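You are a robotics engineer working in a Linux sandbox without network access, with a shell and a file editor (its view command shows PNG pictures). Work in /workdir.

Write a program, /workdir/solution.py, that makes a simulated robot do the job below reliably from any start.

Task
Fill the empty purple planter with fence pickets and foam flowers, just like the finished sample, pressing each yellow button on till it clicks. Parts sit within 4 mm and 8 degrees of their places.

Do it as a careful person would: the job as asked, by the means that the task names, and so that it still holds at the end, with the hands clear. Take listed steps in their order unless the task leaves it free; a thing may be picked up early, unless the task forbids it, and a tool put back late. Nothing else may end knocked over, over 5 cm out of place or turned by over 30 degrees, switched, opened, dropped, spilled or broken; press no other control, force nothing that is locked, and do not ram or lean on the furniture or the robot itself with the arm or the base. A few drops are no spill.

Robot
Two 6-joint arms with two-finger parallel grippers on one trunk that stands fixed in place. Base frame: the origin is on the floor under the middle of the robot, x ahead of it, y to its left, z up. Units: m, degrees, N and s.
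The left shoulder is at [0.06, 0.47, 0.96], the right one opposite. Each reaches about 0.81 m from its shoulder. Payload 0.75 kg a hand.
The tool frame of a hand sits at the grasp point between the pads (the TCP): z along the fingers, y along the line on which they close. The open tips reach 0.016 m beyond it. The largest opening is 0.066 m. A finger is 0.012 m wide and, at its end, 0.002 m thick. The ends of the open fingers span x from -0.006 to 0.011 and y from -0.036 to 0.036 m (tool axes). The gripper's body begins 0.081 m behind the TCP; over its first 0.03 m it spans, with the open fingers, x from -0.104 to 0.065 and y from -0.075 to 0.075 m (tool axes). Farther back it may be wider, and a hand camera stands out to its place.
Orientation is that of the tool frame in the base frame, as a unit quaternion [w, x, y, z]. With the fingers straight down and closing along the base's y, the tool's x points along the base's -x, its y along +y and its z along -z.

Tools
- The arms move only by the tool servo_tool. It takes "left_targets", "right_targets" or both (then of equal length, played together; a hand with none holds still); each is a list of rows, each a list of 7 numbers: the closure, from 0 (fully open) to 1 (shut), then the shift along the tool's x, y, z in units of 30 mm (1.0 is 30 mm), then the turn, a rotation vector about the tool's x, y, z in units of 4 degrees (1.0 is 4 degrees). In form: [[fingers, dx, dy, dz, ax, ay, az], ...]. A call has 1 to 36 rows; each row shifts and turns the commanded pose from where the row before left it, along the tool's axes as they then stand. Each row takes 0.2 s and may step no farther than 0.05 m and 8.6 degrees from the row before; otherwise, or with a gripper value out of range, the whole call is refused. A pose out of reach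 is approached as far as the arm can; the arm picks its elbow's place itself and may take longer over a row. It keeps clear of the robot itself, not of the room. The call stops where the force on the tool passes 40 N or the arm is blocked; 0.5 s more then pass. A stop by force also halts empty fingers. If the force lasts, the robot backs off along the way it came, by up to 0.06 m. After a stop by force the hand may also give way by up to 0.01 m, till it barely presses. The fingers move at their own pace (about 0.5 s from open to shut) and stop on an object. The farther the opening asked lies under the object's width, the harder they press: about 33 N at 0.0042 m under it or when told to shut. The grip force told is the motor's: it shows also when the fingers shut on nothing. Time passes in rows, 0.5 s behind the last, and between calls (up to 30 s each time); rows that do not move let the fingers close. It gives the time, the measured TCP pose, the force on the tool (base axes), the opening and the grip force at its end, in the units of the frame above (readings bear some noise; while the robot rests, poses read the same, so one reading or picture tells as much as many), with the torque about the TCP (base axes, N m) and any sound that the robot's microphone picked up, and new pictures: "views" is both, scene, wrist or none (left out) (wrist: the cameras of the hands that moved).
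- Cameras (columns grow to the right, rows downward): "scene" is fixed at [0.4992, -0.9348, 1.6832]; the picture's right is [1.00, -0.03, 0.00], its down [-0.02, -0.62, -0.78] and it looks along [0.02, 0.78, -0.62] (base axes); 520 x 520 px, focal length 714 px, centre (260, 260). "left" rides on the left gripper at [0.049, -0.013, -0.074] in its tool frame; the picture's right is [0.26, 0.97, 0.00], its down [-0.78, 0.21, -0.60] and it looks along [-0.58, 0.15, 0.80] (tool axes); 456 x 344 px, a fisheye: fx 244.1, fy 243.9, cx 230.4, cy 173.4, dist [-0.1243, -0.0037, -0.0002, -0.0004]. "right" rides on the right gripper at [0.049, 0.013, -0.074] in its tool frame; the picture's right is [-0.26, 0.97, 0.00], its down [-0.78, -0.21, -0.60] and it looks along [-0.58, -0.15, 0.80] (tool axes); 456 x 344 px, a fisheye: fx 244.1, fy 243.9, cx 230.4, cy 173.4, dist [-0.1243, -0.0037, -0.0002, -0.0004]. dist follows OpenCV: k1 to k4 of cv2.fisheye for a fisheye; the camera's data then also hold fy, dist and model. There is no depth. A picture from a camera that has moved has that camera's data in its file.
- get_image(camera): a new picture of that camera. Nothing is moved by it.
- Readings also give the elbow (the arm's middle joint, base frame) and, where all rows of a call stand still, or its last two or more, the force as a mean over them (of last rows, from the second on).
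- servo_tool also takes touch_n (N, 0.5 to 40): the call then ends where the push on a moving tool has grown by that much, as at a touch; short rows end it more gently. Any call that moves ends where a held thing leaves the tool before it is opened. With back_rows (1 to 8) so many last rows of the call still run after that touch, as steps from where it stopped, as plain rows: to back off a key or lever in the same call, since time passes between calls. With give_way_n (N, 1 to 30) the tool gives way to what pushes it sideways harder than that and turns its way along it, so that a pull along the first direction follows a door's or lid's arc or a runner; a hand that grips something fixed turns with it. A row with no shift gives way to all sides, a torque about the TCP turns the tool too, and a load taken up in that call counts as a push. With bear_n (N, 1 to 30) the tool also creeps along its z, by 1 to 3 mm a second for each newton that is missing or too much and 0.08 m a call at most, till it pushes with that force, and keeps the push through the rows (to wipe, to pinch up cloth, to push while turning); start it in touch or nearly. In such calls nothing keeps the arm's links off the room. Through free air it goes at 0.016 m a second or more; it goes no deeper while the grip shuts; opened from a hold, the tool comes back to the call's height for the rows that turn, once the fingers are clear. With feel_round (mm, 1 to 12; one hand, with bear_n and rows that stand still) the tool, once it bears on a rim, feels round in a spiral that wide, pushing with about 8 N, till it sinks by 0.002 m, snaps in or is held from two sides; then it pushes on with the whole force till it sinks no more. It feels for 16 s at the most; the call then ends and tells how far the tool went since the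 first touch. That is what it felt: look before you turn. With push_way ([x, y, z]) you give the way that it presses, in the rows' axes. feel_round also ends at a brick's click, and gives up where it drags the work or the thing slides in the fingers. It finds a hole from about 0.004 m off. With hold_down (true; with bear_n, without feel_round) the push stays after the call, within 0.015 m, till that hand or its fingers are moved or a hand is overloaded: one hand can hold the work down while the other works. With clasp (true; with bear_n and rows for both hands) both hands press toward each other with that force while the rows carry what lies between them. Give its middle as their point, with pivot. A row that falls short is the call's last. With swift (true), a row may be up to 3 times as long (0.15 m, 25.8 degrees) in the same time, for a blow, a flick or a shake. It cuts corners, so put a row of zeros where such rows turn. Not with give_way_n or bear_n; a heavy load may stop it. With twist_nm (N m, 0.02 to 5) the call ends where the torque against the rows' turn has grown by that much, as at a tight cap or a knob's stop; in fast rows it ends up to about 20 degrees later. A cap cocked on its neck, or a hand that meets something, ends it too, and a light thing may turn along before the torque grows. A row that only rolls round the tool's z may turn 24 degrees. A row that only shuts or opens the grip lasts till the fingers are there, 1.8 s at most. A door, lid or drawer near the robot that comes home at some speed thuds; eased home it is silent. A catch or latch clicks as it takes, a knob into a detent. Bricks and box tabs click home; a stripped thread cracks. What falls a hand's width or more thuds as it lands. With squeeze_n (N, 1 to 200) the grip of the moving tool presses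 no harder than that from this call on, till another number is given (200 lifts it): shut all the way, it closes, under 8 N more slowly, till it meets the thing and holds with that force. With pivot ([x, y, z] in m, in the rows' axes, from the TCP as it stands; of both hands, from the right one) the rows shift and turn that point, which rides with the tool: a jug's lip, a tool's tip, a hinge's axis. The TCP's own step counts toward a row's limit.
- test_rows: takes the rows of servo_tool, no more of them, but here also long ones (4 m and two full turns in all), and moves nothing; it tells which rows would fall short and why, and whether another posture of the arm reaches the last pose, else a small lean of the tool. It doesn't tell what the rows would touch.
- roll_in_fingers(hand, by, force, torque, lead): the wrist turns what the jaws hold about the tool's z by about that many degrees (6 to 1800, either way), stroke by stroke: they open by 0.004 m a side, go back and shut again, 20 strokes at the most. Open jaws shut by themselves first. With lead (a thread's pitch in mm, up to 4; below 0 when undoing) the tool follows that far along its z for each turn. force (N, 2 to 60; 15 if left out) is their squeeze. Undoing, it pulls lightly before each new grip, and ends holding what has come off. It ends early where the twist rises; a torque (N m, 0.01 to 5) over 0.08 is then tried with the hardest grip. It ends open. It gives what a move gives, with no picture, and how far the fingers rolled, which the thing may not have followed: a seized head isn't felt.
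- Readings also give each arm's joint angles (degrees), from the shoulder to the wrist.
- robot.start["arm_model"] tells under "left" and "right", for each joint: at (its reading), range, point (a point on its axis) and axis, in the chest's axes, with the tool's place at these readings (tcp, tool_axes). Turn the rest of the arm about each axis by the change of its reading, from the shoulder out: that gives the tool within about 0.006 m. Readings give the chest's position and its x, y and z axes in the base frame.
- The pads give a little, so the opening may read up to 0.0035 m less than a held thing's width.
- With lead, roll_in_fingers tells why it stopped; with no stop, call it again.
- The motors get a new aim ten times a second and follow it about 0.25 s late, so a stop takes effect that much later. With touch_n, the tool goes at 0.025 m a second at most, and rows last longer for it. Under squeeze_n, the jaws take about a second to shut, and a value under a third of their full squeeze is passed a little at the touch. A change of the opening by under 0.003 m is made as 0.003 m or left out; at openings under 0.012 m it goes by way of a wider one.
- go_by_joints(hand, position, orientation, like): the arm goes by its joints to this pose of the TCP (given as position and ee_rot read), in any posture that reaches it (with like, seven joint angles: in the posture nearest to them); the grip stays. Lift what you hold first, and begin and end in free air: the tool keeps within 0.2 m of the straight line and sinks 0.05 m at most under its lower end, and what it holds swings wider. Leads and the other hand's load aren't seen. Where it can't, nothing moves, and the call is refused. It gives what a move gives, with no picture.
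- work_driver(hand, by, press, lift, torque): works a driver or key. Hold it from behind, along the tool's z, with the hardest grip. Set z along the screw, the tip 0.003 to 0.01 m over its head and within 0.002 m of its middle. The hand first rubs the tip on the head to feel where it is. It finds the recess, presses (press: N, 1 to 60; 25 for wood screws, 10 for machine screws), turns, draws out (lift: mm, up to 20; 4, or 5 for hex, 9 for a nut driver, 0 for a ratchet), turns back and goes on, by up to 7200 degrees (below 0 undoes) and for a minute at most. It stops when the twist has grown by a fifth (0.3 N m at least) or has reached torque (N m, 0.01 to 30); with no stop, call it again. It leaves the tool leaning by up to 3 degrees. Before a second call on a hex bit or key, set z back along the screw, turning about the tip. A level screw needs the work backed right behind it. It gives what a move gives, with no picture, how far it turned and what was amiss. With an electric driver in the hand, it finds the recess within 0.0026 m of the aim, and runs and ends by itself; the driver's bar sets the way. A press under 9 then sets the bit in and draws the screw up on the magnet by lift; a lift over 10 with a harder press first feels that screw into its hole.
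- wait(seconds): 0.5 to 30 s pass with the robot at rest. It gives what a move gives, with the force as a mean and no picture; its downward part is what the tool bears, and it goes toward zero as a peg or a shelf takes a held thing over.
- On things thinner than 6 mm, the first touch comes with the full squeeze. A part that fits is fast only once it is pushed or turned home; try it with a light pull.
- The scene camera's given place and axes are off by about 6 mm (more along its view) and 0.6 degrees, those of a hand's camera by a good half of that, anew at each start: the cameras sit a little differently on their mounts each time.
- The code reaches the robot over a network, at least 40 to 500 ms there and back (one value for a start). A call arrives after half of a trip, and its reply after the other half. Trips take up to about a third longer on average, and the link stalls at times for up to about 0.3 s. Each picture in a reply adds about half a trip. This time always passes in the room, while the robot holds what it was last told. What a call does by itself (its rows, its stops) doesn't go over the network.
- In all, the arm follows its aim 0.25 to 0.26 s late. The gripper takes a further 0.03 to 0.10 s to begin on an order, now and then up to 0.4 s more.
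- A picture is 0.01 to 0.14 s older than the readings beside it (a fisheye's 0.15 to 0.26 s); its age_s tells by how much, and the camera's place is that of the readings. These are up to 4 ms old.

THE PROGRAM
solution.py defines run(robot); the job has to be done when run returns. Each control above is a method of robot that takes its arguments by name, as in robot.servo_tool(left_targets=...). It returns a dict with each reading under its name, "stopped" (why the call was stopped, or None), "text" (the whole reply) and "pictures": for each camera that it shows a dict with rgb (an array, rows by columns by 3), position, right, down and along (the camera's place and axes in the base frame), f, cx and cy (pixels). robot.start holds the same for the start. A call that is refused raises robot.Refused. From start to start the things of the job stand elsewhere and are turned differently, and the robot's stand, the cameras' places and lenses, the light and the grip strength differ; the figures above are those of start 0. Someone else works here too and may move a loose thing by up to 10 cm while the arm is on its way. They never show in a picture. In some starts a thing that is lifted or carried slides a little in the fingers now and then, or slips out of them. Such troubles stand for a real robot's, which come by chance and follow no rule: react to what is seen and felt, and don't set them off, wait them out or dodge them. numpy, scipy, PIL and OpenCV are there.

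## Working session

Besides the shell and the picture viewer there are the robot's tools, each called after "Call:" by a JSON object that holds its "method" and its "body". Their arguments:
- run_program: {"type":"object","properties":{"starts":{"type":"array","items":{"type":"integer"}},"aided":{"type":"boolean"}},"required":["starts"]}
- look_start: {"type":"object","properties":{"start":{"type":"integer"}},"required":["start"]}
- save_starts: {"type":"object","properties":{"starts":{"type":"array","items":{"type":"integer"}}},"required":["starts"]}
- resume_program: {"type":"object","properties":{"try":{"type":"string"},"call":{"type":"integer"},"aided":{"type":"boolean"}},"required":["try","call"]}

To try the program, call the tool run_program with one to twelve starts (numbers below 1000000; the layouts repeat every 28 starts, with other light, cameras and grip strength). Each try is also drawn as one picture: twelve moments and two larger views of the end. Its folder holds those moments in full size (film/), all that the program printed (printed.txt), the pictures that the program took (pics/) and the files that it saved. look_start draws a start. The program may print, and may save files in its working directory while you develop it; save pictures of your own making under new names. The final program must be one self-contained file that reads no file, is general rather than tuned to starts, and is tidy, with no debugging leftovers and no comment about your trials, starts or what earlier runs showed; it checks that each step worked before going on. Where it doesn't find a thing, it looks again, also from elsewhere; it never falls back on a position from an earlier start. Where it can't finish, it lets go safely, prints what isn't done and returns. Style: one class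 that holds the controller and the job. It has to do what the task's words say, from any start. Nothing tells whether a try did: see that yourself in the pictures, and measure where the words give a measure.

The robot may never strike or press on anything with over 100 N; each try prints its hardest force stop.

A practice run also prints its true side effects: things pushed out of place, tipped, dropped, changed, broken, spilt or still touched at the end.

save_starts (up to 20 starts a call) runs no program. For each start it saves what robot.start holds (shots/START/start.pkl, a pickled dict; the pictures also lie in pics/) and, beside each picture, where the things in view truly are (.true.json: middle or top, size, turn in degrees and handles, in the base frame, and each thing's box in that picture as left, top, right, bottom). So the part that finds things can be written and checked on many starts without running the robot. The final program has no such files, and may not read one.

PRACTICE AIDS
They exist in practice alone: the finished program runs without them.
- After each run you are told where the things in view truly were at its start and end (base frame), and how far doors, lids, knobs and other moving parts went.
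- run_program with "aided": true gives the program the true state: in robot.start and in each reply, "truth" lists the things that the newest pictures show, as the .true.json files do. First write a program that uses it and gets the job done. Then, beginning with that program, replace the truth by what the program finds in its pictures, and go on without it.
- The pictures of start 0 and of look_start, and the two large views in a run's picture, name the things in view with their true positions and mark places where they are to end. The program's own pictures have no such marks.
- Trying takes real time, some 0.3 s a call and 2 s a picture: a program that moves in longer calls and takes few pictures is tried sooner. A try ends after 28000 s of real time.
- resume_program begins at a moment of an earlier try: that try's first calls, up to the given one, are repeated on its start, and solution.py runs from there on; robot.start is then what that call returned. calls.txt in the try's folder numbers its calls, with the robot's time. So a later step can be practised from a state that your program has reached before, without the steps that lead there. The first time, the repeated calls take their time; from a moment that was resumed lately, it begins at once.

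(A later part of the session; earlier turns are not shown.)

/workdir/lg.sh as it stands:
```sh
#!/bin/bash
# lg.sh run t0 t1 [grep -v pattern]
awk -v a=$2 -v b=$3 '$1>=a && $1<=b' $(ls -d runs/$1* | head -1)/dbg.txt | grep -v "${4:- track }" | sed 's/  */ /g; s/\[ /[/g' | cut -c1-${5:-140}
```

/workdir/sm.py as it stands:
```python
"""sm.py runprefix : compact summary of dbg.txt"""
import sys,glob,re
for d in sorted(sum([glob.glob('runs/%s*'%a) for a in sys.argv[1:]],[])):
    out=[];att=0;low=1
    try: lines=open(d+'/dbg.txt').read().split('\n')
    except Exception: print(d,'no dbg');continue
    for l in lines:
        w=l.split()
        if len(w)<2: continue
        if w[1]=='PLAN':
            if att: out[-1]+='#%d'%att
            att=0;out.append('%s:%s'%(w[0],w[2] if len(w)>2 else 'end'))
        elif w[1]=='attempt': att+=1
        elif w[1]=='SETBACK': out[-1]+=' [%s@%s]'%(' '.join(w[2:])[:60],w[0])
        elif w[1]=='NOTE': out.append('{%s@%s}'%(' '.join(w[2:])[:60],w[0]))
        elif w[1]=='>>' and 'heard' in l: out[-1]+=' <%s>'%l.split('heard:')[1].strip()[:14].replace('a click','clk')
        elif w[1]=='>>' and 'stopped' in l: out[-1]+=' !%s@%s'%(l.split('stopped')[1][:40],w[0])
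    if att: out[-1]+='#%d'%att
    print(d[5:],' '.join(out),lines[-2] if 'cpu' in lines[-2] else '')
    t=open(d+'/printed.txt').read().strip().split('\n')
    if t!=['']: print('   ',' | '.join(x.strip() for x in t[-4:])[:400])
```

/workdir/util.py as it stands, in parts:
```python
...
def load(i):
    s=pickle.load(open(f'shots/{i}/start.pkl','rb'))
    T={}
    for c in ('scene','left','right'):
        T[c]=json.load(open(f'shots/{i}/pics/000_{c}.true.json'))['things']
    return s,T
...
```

```bash
cd /workdir; cp -r src src_021; python3 sm.py 021 | cut -c1-2500
```

```text
021_start12 66:tpi-22:L31/4=14#1 131:mst-55:L36/4=14#2 200:spi+67:R36/20=14#1 256:spi-67:L56/4=31#2 337:tpi+22:R10/20>h-67=25#1 384:tpi+22:L31/4=15#2 449:sst+55:R18/4=11#1 502:rbl+55:L0/42=11#1 554:pbl-55:L0/42=10#1 606:tst+0:R48/8=16#1 673:bbu-55:L0/17=10 <snap>#1 723:obl+0:L31/42=12 [the orange blossom is not where it should be@751] 761:obl+0:L36/42=13#1 805:bbu+0:L0/17=10 <snap>#1 846:bbu+55:R18/17=11 <snap>#1 893:end 902 cpu 47.06
021_start21 68:tpi-22:L36/20=14#1 142:spi+67:R25/20=14#1 203:spi-67:R10/4>h-67=29#1 257:spi-67:L48/20=17#2 342:tpi+22:R10/20>h-67=27#2 411:tpi+22:R42/20=18#2 480:mst-55:L36/4=13 {rack not tracked@516} {rack not tracked@525} {rack not tracked@527} {rack not tracked@528} {rack not tracked@536} {rack not tracked@544}#1 544:sst+55:R18/4=11#1 601:rbl+55:L10/42=11 {rack not tracked@635} {rack not tracked@642} {rack not tracked@646} {rack not tracked@648} {rack not tracked@662}#1 662:pbl-55:L0/42=10 {rack not tracked@696} {rack not tracked@698} {rack not tracked@710}#1 710:tst+0:R48/8=16 {rack not tracked@750} {rack not tracked@752} {rack not tracked@766} {rack not tracked@773} {rack not tracked@778} {rack not tracked@790} {rack not tracked@793} {rack not tracked@796}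 {rack not tracked@809} {rack not tracked@813} {rack not tracked@816} {rack not tracked@832} {rack not tracked@836} {rack not tracked@838} {rack not tracked@846} {rack not tracked@850} {rack not tracked@853} {rack not tracked@869} {rack not tracked@872} {rack not tracked@874} {rack not tracked@893}#7 903:bbu+55:L10/17=10 ! in row 3 (left hand): the held thing le@936 [the button is not where it should be@937] 958:bbu+55:L10/17=10 {rack not tracked@986} {rack not tracked@1015} {rack not tracked@1020} {rack not tracked@1021} <snap> {rack not tracked@1029} {rack not tracked@1034}#1 1034:obl+0:L0/42=10 {rack not tracked@1061} {rack not tracked@1090} {rack not tracked@1093} {rack not tracked@1095} {rack not tracked@1107}#1 1107:bbu+0:L18/17=11 {rack not tracked@1135} {rack not tracked@1163} {rack not tracked@1166} {rack not tracked@1168} <snap> {rack not tracked@1176} {rack not tracked@1183}#1 1183:bbu-55:L18/17=11 {rack not tracked@1206} {rack not tracked@1234} {rack not tracked@1238} {rack not tracked@1240} <snap> {rack not tracked@1248} {rack not tracked@1255}#1 1255:end 1263 cpu 88.49
021_start4 66:tpi-22:L31/4=15#2 157:spi-67:L48/4=22#1 212:tpi+22:R25/4=13#1 275:spi+67:R10/4=13#1 328:mst-55:R36/4=13#1 384:pbl-55:L0/42=10#1 435:bbu-55:L0/17=10 <snap>#1 483:sst+55:R10/4=10#1 536:rbl+55:L36/42=14#1 587:bbu+55:R10/17=10 <snap>#1 638:tst+0:R25/4=11#1 689:obl+0:L0/42=12#1 747:bbu+0:L18/17=16 <snap>#1 797:end 804 cpu 42.2
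021_start8 69:sst+55:R18/4=11#1 133:tpi-22:L48/20=18#1 214:spi+67:R31/20=19 ! in row 4 (right hand): the force on the@366 [the short picket is not where it should be@440]#10 458:spi+67:R25/4=26 [the short picket is not where it should be@495] 511:spi+67:R64/20>h-67=39 [the short picket is not where it should be@521] 535:spi-67:L56/20=38 [the short picket is not where it should be@569] 584:mst-55:L48/8=17 [the holder can't be seen@625] 625:mst-55:R48/8=17 [the medium stem is not where it should be@638] 653:mst-55:L56/8=18 ! in row 3 (left hand): the force on the @662#3 762:pbl-55:L18/42=11#1 808:tst+0:R42/8=15 [the tall stem is not where it should be@838] 853:tst+0:R48/8=16 [the tall stem is not where it should be@874] 889:tst+0:R42/8=18 [the tall stem is not where it should be@913] 927:tst+0:R56/8=18 [the tall stem is not where it should be@954] 969:tst+0:R48/8=19 [the tall stem is not where it should be@990] 1005:tst+0:L56/8=20#4 1123:rbl+55:L10/42=10#1 1168:tpi+22:R36/4=26 {rack not tracked@1182} [the tall picket is not where it should be@1519]#8 1538:tpi+22:R64/20>h-22=47 [the tall picket is not where it should be@1552] 1568:tpi+22:R64/20>h-22=43 [the tall picket is not where it should be@1599] 1615:bbu-55:L0/17=10 <snap>#1 1671:obl+0:L0/42=10#1 1710:bbu+0:L0/17=10 <snap>#1 1753:bbu+55:R18/17=11 [the red blossom is not where it should be@1819] <thud> 1883:end 1891 cpu 93.67
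    Not done: the tall picket at +22 mm along the planter. | Not done: the short picket at +67 mm along the planter. | Not done: the red blossom at +55 mm along the planter. | Not done: the button at +55 mm along the planter.
```

View /workdir/runs/021_start8/film.png

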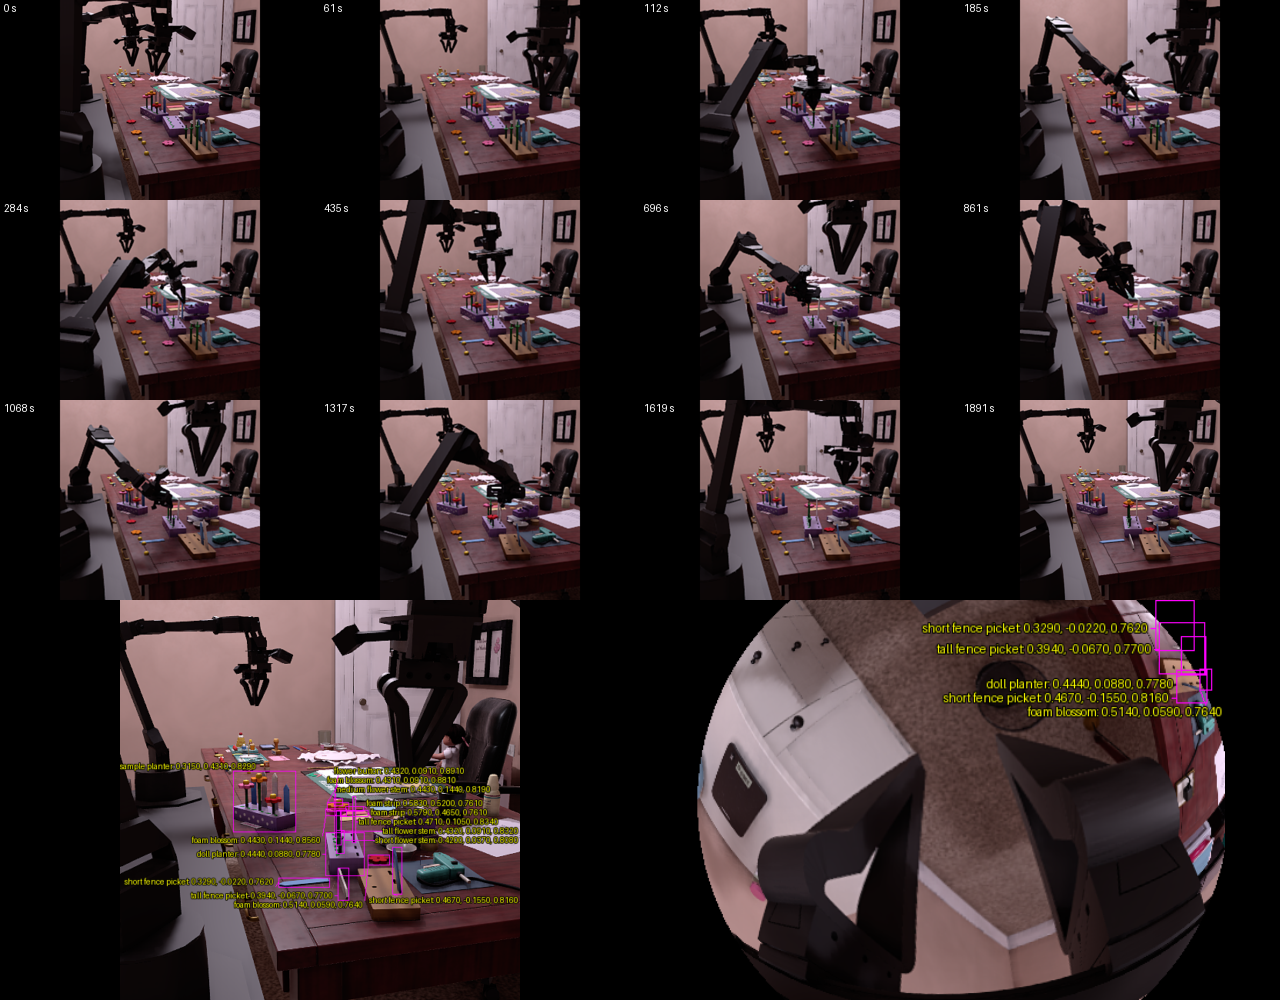

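```bash
cd /workdir && ./lg.sh 021_start8 214 442 " track \|probe\|spin\|attempt" 118 | head -50; python3 show.py 021_start8 250 440 o=1 c=4 n=12 every=3
```

```text
214 locate 132 tall picket *0.80/49/0.0 0.82/49/0.0 [-0.54 0.75 -0.95 0.96 1.15 -1.34]
214 PLAN spi+67:R31/20=19 tpi+22:R36/4=26 spi-67:R10/4>h-67=32 mst-55:L48/8=17 pbl-55:L18/42=11 rbl+55:L10/42=10 tst+0
227 locate 136 short picket *0.64/42/0.0 0.66/41/0.0 [0.21 -0.13 -0.04 -0.91 -1.47 -0.28]
230 locate 138 short picket *0.88/57/0.0 0.66/61/0.0 [-0.06 0.35 -0.06 0.47 0.41 0.83]
234 locate 142 short picket *0.70/99/0.0 0.72/99/0.0 [-0.11 -0.09 -1.34 0.57 2.68 0.11]
236 at grasp [0.54 0.04 0.67]
238 opening 18.8
242 locate 148 short picket held 0.63/123/0.8 *0.74/125/0.8 0.74/125/0.8 [-1.41 0.25 -0.67 0.81 1.91 -1.63]
246 locate 150 short picket held *0.89/123/1.0 0.86/125/0.9 0.86/125/0.9 [0.62 -0.35 0.08 -0.25 -0.42 0.07]
250 locate 152 short picket held *0.85/123/1.0 0.84/124/0.9 0.84/124/0.9 [0.12 0.03 0. 0.03 -0.08 -0.02]
252 locate 154 short picket held *0.77/123/1.0 0.73/124/1.0 0.73/124/1.0 [-0.12 0.08 -0.04 0.06 0.1 -0.03]
264 locate 168 short picket held 0.67/85/0.0 *0.93/82/0.0 0.96/82/0.0 [6.66 -1.95 0.24 -1.32 -4.43 0.79]
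264 contact True [6.61 -2.96 -7.14] -6.85 2.36
267 locate 171 short picket held 0.68/118/0.0 *0.79/121/0.9 0.83/121/0.9 [-4.72 2.34 0.83 1.25 1.98 0.19]
280 locate 185 short picket held 0.50/82/0.0 *0.94/79/0.0 0.94/79/0.0 [8.61 -2.22 -0.56 -1.01 -4.8 1.39]
280 contact True [6.44 -3.24 -14.09] -6.77 2.49
284 >> right hand out of reach, approached as far as the arm can: row 5 (row 5: the arm is stretched; short by 0.005 m
284 locate 188 short picket held 0.66/116/0.0 *0.83/120/1.0 0.83/121/1.0 [-2.6 0.74 -1.36 0.98 3.32 0.27]
294 contact False [0.16 0.52 -3.89] -0.09 -0.54
298 locate 203 short picket held 0.76/124/0.9 *0.91/123/1.0 0.90/124/1.0 [-0.41 -1.3 -0.39 -0.84 1.09 -0.6 ]
305 >> right hand out of reach, approached as far as the arm can: row 1 (row 1: joint 2 at its end (1 is at the should
308 contact False [0.17 0.47 1.72] -0.11 -0.49
311 locate 218 short picket held 0.76/124/0.9 *0.90/125/0.9 0.90/125/0.9 [-0.2 1.51 0.64 1.27 0.22 0.23]
328 contact False [-0.25 0.5 -4.95] 0.31 -0.47
332 locate 240 short picket held 0.78/124/0.8 *0.89/123/1.0 0.89/123/1.0 [1.69 -1.35 0.19 -1.05 -1.1 1.01]
334 >> right hand out of reach, approached as far as the arm can: row 1 (row 1: the arm is stretched; short by 0.007 m
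334 >> right hand out of reach, approached as far as the arm can: row 1 (row 1: joint 2 at its end (1 is at the should
341 contact False [-0.57 -0.58 0.24] 0.51 0.63
347 locate 254 short picket held 0.11/123/0.0 *0.92/113/0.9 0.92/113/0.9 [11.01 0.1 1.36 0.26 -8.07 0.7 ]
364 locate 272 short picket held 0.23/75/0.0 *0.86/77/0.0 0.63/71/0.0 [0.12 -3.14 0.27 -2.82 -0.08 0.69]
364 contact True [1.43 -4.68 -6.67] -2.04 4.45
366 >> stopped in row 4 (right hand): the force on the tool passed its limit at 40 N (the readings are from after the 
370 locate 275 short picket held 0.09/114/0.0 0.17/102/0.0 0.29/82/0.2 [0.01 0.02 -0.01 0.01 -0.01 -0.01]
376 contact False [1.29 1.02 3.69] -1.09 -1.24
380 locate 286 short picket held 0.07/114/0.0 0.18/96/0.0 0.14/98/0.0 [0.01 0.01 -0.03 0.01 -0.02 -0.01]
381 >> right hand out of reach, approached as far as the arm can: row 1 (row 1: the arm is stretched; short by 0.021 m
382 >> right hand out of reach, approached as far as the arm can: row 1 (row 1: the arm is stretched; short by 0.01 m 
383 >> right hand out of reach, approached as far as the arm can: row 1 (row 1: the arm is stretched; short by 0.01 m 
384 >> right hand out of reach, approached as far as the arm can: row 1 (row 1: the arm is stretched; short by 0.009 m
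385 >> right hand out of reach, approached as far as the arm can: row 1 (row 1: the arm is stretched; short by 0.008 m
386 >> right hand out of reach, approached as far as the arm can: row 1 (row 1: the arm is stretched; short by 0.008 m
387 >> right hand out of reach, approached as far as the arm can: row 1 (row 1: the arm is stretched; short by 0.005 m
388 >> right hand out of reach, approached as far as the arm can: row 1 (row 1: the arm is stretched; short by 0.005 m
389 >> right hand out of reach, approached as far as the arm can: row 1 (row 1: the arm is stretched; short by 0.003 m
391 >> right hand out of reach, approached as far as the arm can: row 1 (row 1: the arm is stretched; short by 0.005 m
392 >> right hand out of reach, approached as far as the arm can: row 1 (row 1: the arm is stretched; short by 0.005 m
394 >> right hand out of reach, approached as far as the arm can: row 1 (row 1: the arm is stretched; short by 0.004 m
399 >> right hand out of reach, approached as far as the arm can: row 1 (row 1: the arm is stretched; short by 0.003 m
403 contact False [-2.14 0.32 3.61] 2.16 0.03
409 locate 315 short picket held 0.06/93/0.0 0.18/82/0.0 0.18/82/0.0 [0.01 0.01 -0.01 0.01 -0.02 -0.02]
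12
```

View /workdir/v/a.png

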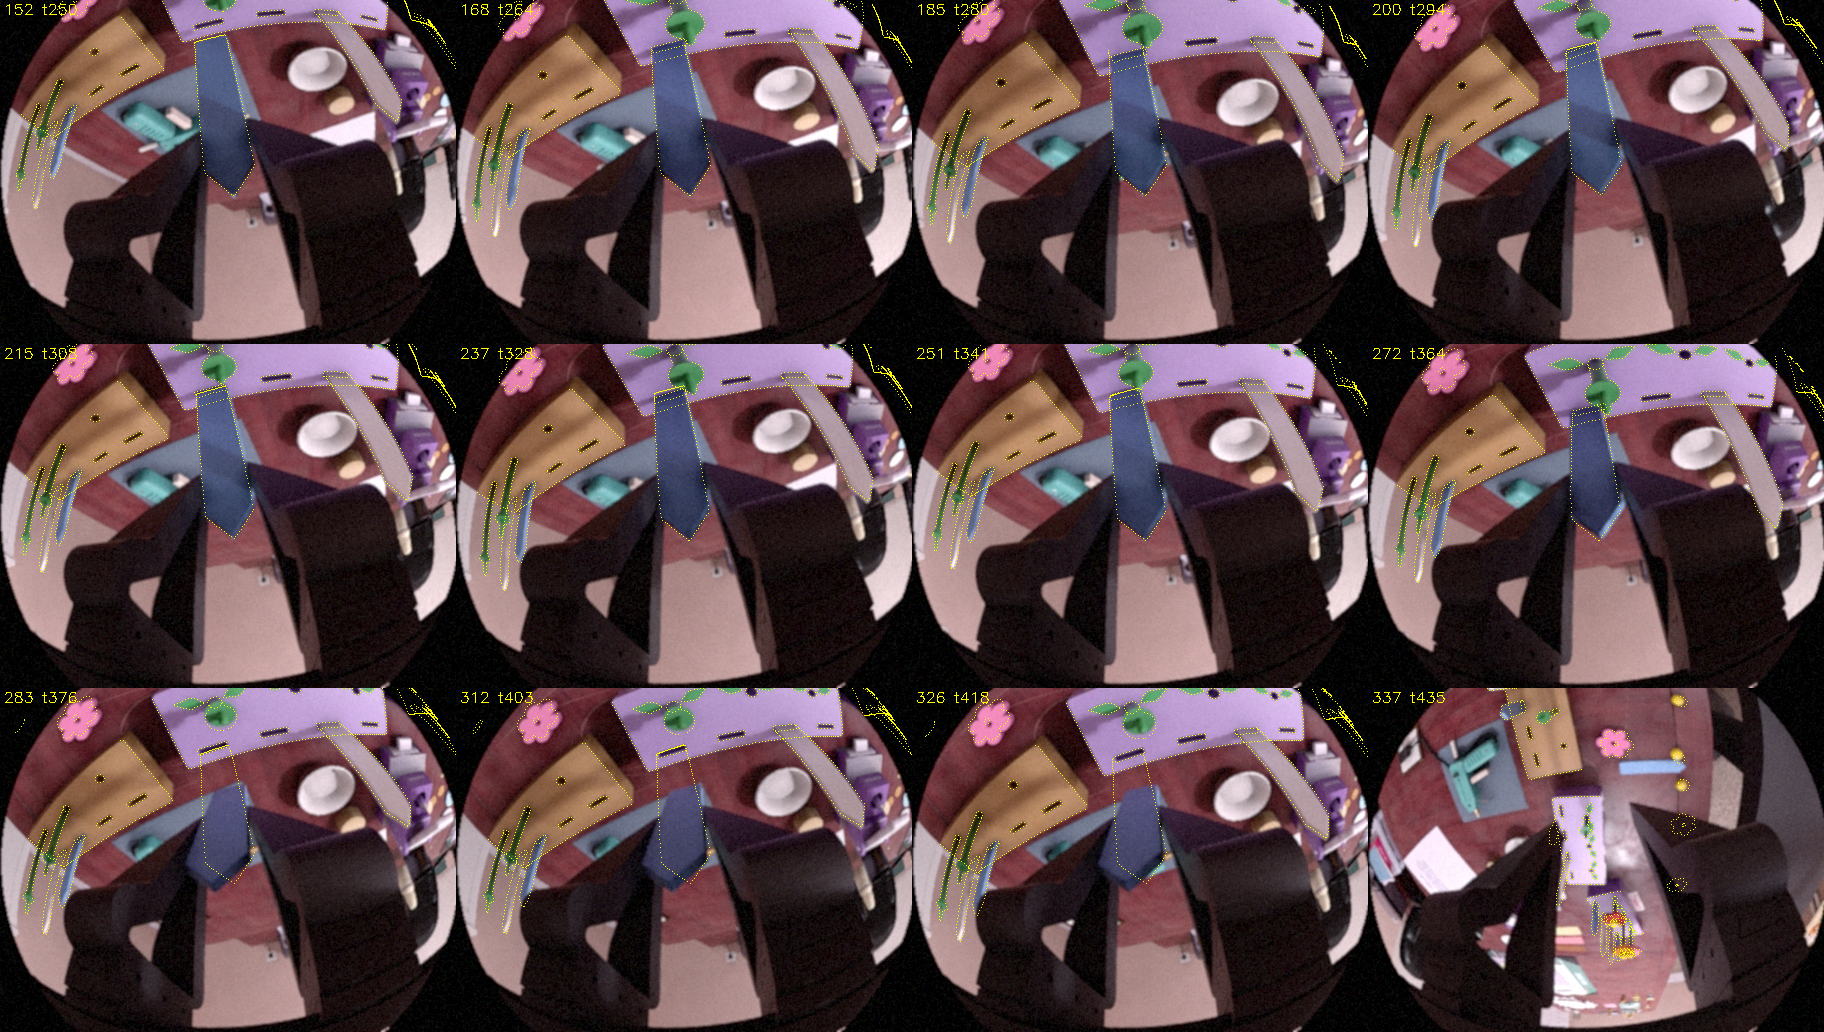

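```bash
cd /workdir && ./lg.sh 021_start8 456 680 " track \|probe\|spin\|attempt\| table \|held" 170 | sed 's/approached as far as the arm can//' | head -48; python3 - <<'EOF'
import pickle,numpy as np
L=pickle.load(open('runs/021_start8/log.pkl','rb'))
for o in L:
    if 'hand' in o and 'view_pose' not in o and 'out of reach' in o['text'] and o['t']<400:
        h=o['hand'];print(int(o['t']),h,o[h+'_joint angles'],np.round(o['state'][6:9]*57.3,1),o['text'].split('(row')[1][:90].replace('\n',' '))
        if o['t']>335:break
EOF
```

```text
458 search short picket 382,-20,762:72 670,-112,762:8 532,-134,762:26 486,153,772:-10 470,19,772:-11 489,-62,766:-13 489,-107,766:-16 486,153,772:-10 475,64,772:-13 470,1
458 locate 346 short picket *0.95/20/1.0 0.95/20/1.0 [-2.24 -1.59 0.01 0. -0.01 -0.79]
458 locate 346 short picket *1.00/54/1.0 1.00/54/1.0 [-0.35 0.22 -0.37 0.06 -0.05 -0.4 ]
458 locate 346 short picket *1.00/56/1.0 1.00/56/1.0 [0.26 -0.14 -0.06 -0.04 -0.06 -0.08]
458 PLAN spi+67:R25/4=26 tpi+22:R36/4=26 spi-67:L56/20=38 mst-55:L48/8=17 pbl-55:L18/42=11 rbl+55:L10/42=10 tst+0:R48/8=17 bbu-55:L0/17=10 obl+0:L0/42=10 bbu+0:L0/17=10 b
488 locate 356 short picket 0.00/0/0.0 0.00/0/0.0 [0. 0. 0. 0. 0. 0.]
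495 locate 358 short picket 0.00/0/0.0 0.00/0/0.0 [0. 0. 0. 0. 0. 0.]
495 LOST short picket
495 SETBACK the short picket is not where it should be
511 search short picket 678,-136,762:9 648,-136,762:4 631,-130,762:8 486,153,772:0 470,19,772:-4 489,-62,766:-8 489,-107,766:-10 488,-152,766:8 486,153,772:0 475,64,772:-
511 locate 364 short picket *0.75/28/0.9 0.75/28/0.9 [3.63 -2.42 0.49 -0.02 -0.24 -1.03]
511 locate 364 short picket 0.00/0/0.0 0.00/0/0.0 [0. 0. 0. 0. 0. 0.]
511 locate 364 short picket 0.00/0/0.0 *0.50/6/0.0 [-12.36 -8.69 -0.24 -0.02 -0.03 -4.81]
511 PLAN spi+67:R64/20>h-67=39 tpi+22:R36/4=26 spi-67:L56/20=38 mst-55:L48/8=17 pbl-55:L18/42=11 rbl+55:L10/42=10 tst+0:R48/8=17 bbu-55:L0/17=10 obl+0:L0/42=10 bbu+0:L0/1
521 locate 367 short picket 0.48/67/0.7 0.48/67/0.7 [1.36 -1.08 0.24 -0.03 -0.04 -0.03]
521 LOST short picket
521 SETBACK the short picket is not where it should be
535 refind 0.38 0.43 123 [-3.55 -28.2 5.64]
535 search short picket 668,16,762:40 633,-130,762:35 668,-148,762:49 486,153,772:-4 469,19,772:-5 489,-62,766:-11 488,-107,766:-11 488,-152,766:-4 486,153,772:-4 475,64,
535 locate 373 short picket *0.56/52/0.9 0.56/52/1.0 [3.4 0.53 0.1 0.09 -0.09 -1.24]
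535 locate 373 short picket *0.51/49/0.8 0.51/49/0.8 [1.86 0.06 0.13 0.05 -0.08 1.12]
535 locate 373 short picket *0.66/38/0.7 0.66/38/0.7 [-0.86 -0.54 -0. 0.03 -0.04 -0.23]
535 PLAN spi-67:L56/20=38 mst-55:L48/8=17 pbl-55:L18/42=11 tst+0:R42/8=15 rbl+55:L10/42=10 tpi+22:R36/4=26 bbu-55:L0/17=10 obl+0:L0/42=10 bbu+0:L0/17=10 bbu+55:R18/17=11
551 locate 377 short picket *1.00/75/1.0 1.00/75/1.0 [-0.12 0.28 0.75 -0.05 0.01 -0.34]
554 >> left hand out of reach, : row 9 (row 9: the arm would meet the robot's body; short by 0.006 m and 0.0 degrees)
554 locate 379 short picket *0.97/134/0.9 0.97/134/0.9 [1.24 0.23 -1.63 -0.21 0.8 0.06]
556 >> left hand out of reach, : row 1 (row 1: the arm would meet the robot's body; short by 0.014 m and 0.0 degrees)
558 >> left hand out of reach, : row 1 (row 1: the arm would meet the robot's body; short by 0.012 m and 0.0 degrees)
558 >> left hand out of reach, : row 1 (row 1: the arm would meet the robot's body; short by 0.013 m and 0.0 degrees)
560 locate 385 short picket *0.96/114/0.9 0.96/114/0.9 [0.16 -0.34 -0.63 0.12 -0.09 0.12]
562 >> left hand out of reach, : row 1 (row 1: the arm would meet the robot's body; short by 0.03 m and 0.0 degrees)
563 >> left hand out of reach, : row 1 (row 1: the arm would meet the robot's body; short by 0.032 m and 0.0 degrees)
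564 >> left hand out of reach, : row 1 (row 1: the arm would meet the robot's body; short by 0.035 m and 0.0 degrees)
564 >> left hand out of reach, : row 1 (row 1: the arm would meet the robot's body; short by 0.034 m and 0.0 degrees)
565 >> left hand out of reach, : row 1 (row 1: the arm would meet the robot's body; short by 0.034 m and 0.0 degrees)
565 at grasp [7.86 -14.42 30.59]
567 opening 0.0
569 >> left hand out of reach, : row 4 (row 4: the arm is stretched; short by 0.031 m and 0.0 degrees)
569 LOST short picket
569 SETBACK the short picket is not where it should be
570 >> left hand out of reach, : row 1 (row 1: the arm is stretched; short by 0.041 m and 2.0 degrees)
576 >> right hand out of reach, : row 22 (row 22: the arm would meet the other arm; short by 0.037 m and 5.0 degrees)
580 refind 0.58 0.63 59 [-0.97 -0.34 0.49]
584 refind 0.67 0.65 48 [-0.18 -0.72 -0.12]
584 search short picket 615,-132,762:11 663,-128,762:7 544,-150,762:12 486,153,772:-9 470,19,772:-8 489,-62,766:-3 489,-107,766:-3 488,-152,766:8 486,153,772:-9 475,64,77
584 locate 400 short picket *0.54/39/0.7 0.51/39/0.6 [1.32 3.53 0. 0.02 -0.01 0.99]
584 locate 400 short picket 0.77/13/0.9 *0.85/13/1.0 [8.580e+00 -5.300e+00 -5.000e-02 1.000e-02 0.000e+00 1.133e+01]
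584 locate 400 short picket 0.44/9/0.0 0.44/9/0.0 [-4.600e-01 1.042e+01 1.600e-01 4.000e-02 1.000e-02 -5.750e+00]
283 right [59.4, 65.3, 0.0, 13.9, -28.3, 87.0, 63.2] [-2.2 -0.3  0. ]  5: the arm is stretched; short by 0.005 m and 1.0 degrees) right joints allow a turn abou
305 right [61.0, 69.2, 0.0, 12.3, -31.8, 86.3, 64.4] [-2.2 -0.3  0.1]  1: joint 2 at its end (1 is at the shoulder); short by 0.004 m and 0.0 degrees) right joi
333 right [61.2, 66.5, 0.0, 16.8, -32.4, 85.4, 64.3] [-2.2 -0.3  0.1]  1: the arm is stretched; short by 0.007 m and 0.0 degrees) right joints allow a turn abou
334 right [61.2, 66.7, 0.0, 16.5, -32.4, 85.5, 64.2] [-2.2 -0.3  0.1]  1: joint 2 at its end (1 is at the shoulder); short by 0.006 m and 0.0 degrees) right joi
380 right [58.8, 65.9, 0.0, 14.3, -22.6, 90.3, 63.8] [-2.2 -0.3  0.1]  1: the arm is stretched; short by 0.021 m and 0.0 degrees) right joints allow a turn abou
```

```bash
cd /workdir && python3 - <<'EOF'
import pickle,numpy as np
L=pickle.load(open('runs/021_start8/log.pkl','rb'))
for n,o in enumerate(L):
    if 'hand' in o and 'view_pose' not in o and (550<o['t']<578 or 650<o['t']<668):
        h=o['hand'];print(n,int(o['t']),h[0],np.delete(o[h+'_joint angles'],2),np.int32(np.array(o[h+'_position'])*1e3),np.int32(np.array(o[h+'_elbow'])*1e3),np.int32(o[h+'_force']),'OOR' if 'out of reach' in o['text'] else '',(o['stopped'] or '')[:30])
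EOF
./lg.sh 021_start8 458 496 "sample\|planter\|PLAN" 120 | head -20;  python3 show.py 021_start8 459 665 o=1 c=4 n=8 i=348,350,356,358,377,385,440,446
```

```text
376 551 l [ 72.   33.6  71.  -31.   69.4 -93.5] [316  -7 928] [ 127  265 1176] [-5 16  0]  
378 554 l [ 71.4  43.7  78.4 -36.8  55.3 -81.7] [322  -1 804] [ 140  232 1136] [-1  2 11] OOR 
380 555 l [ 71.   44.2  77.7 -35.7  55.2 -82.6] [324  -3 801] [ 142  232 1134] [-5 17  9]  
381 556 l [ 70.9  44.3  77.6 -35.9  54.5 -82.4] [325  -4 801] [ 143  232 1133] [ 0  0 10] OOR 
382 557 l [ 70.9  44.3  77.6 -35.9  54.5 -82.3] [325  -4 801] [ 143  232 1133] [ 0  0 10] OOR 
383 558 l [ 70.8  44.3  77.6 -35.9  54.5 -82.3] [325  -4 801] [ 143  232 1133] [ 0  0 11] OOR 
384 560 l [ 70.8  47.3  72.2 -34.3  57.9 -84.8] [329 -13 798] [ 146  223 1120] [-5 17  3]  
386 561 l [ 70.7  47.2  72.6 -34.6  56.8 -84.4] [330 -15 797] [ 146  223 1120] [  6 -16  11] OOR 
387 562 l [ 70.7  47.2  72.7 -34.7  56.8 -84.3] [330 -15 797] [ 146  223 1120] [  5 -16  11] OOR 
388 563 l [ 70.7  47.2  72.7 -34.7  56.7 -84.2] [330 -15 797] [ 146  223 1120] [  6 -16  11] OOR 
389 564 l [ 70.7  47.2  72.8 -34.7  56.7 -84.1] [330 -14 797] [ 146  223 1120] [  5 -14  12] OOR 
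390 565 l [ 70.7  47.1  72.8 -34.7  56.7 -84. ] [330 -14 797] [ 146  223 1120] [  4 -13  11] OOR 
391 567 l [ 70.7  47.1  72.9 -35.   56.7 -83.8] [331 -14 797] [ 145  224 1121] [ 4 -8 11]  
392 568 l [  71.1   64.1   14.1  -29.    91.7 -106.7] [352 -84 926] [ 155  189 1036] [-2 10  0] OOR 
394 570 l [  71.1   65.4   11.5  -28.7   92.8 -107.4] [351 -85 925] [ 156  188 1031] [0 0 1] OOR 
395 575 r [ 50.7  15.4  75.2  -5.7  89.2 -33.4] [ 352 -144 1031] [ 147 -364 1232] [-10 -13  -5] OOR 
433 653 r [48.1  1.1 92.5 -5.3 84.5  1.2] [ 321 -205 1040] [ 104 -421 1259] [-6 -7 -1]  
435 656 l [ 19.7  -5.  134.7  -3.7  47.9  46.9] [319 387 872] [  91  459 1263] [ 4 -4  1]  
436 661 r [-34.8 -20.2  98.   -3.   99.4 -21.4] [ 263 -624 1126] [  21 -443 1262] [-5  5 -9]  
437 662 l [ 20.2  -3.5 136.9  -6.7  40.4  56. ] [329 387 859] [  98  456 1263] [-4 -2 -2]  stopped in row 3 (left hand): 
438 667 l [ 71.1  29.8  87.9 -63.3  39.1  92.3] [353 -40 929] [ 124  279 1191] [-5 16  1]  
458 track 346 left holder True 1.0 46 0.71 [-0.34 -0.13 0.47 0.29 -0.3 0.16]
458 table short picket 332.0 -20.0 0.9941363
458 table short picket 670.0 -62.0 0.72258675
458 table short picket 582.0 -134.0 0.7173361
458 search short picket 382,-20,762:72 670,-112,762:8 532,-134,762:26 486,153,772:-10 470,19,772:-11 489,-62,766:-13 489
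458 locate 346 short picket *0.95/20/1.0 0.95/20/1.0 [-2.24 -1.59 0.01 0. -0.01 -0.79]
458 locate 346 short picket *1.00/54/1.0 1.00/54/1.0 [-0.35 0.22 -0.37 0.06 -0.05 -0.4 ]
458 locate 346 short picket *1.00/56/1.0 1.00/56/1.0 [0.26 -0.14 -0.06 -0.04 -0.06 -0.08]
473 track 350 right holder None 1.0 22 [0. 0. 0. 0. 0. 0.]
481 track 352 right holder None 1.0 26 [0. 0. 0. 0. 0. 0.]
484 track 354 right holder None 0.96 28 [0. 0. 0. 0. 0. 0.]
488 track 356 right holder True 1.0 44 0.69 [-0.9 -0.09 0.69 -0.08 0.39 0.01]
488 locate 356 short picket 0.00/0/0.0 0.00/0/0.0 [0. 0. 0. 0. 0. 0.]
495 track 358 right holder True 0.98 45 0.47 [0.31 -0.03 0.45 -0.08 -0.21 -0.21]
495 locate 358 short picket 0.00/0/0.0 0.00/0/0.0 [0. 0. 0. 0. 0. 0.]
495 LOST short picket
495 SETBACK the short picket is not where it should be
5
```

View /workdir/v/a.png

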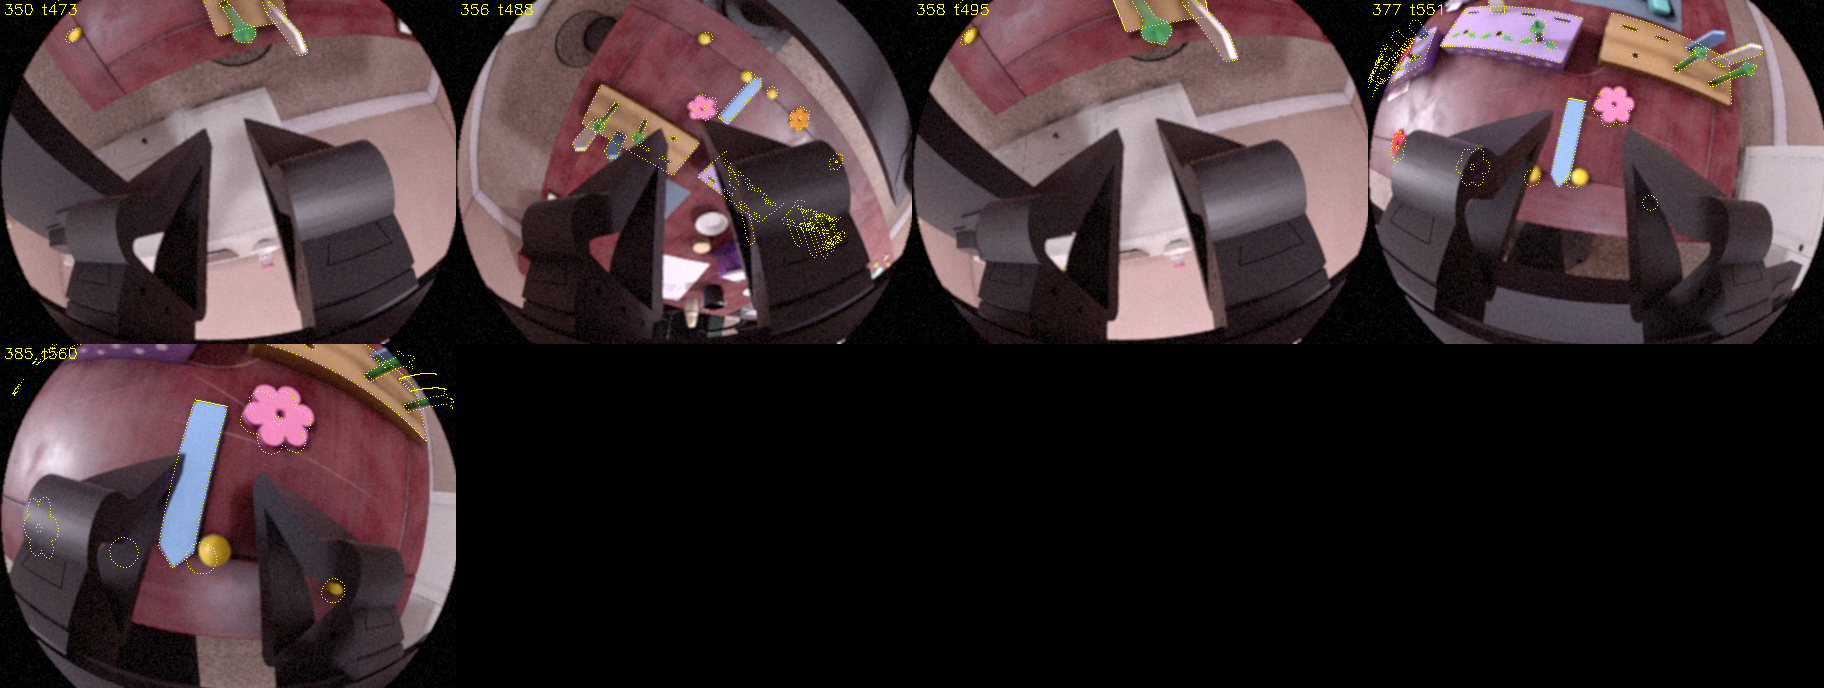

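```bash
cd /workdir && ls && wc -l src/*.py
```

```text
an1.py
an10.py
an11.py
an12.py
an13.py
an14.py
an15.py
an16.py
an2.py
an3.py
an4.py
an5.py
an6.py
an7.py
an8.py
an9.py
build.py
dev.py
ed.py
exp
lg.sh
lib.py
pics
replay.py
runs
shots
show.py
sm.py
solution.py
src
src_021
src_ctx4
start0
t1.py
t2.py
t3.py
t4.py
util.py
v
zoom.py
   668 src/00_head.py
   248 src/10_class.py
   166 src/20_motion.py
   203 src/30_see.py
   165 src/40_plan.py
   396 src/50_skills.py
    51 src/99_run.py
  1897 total
```

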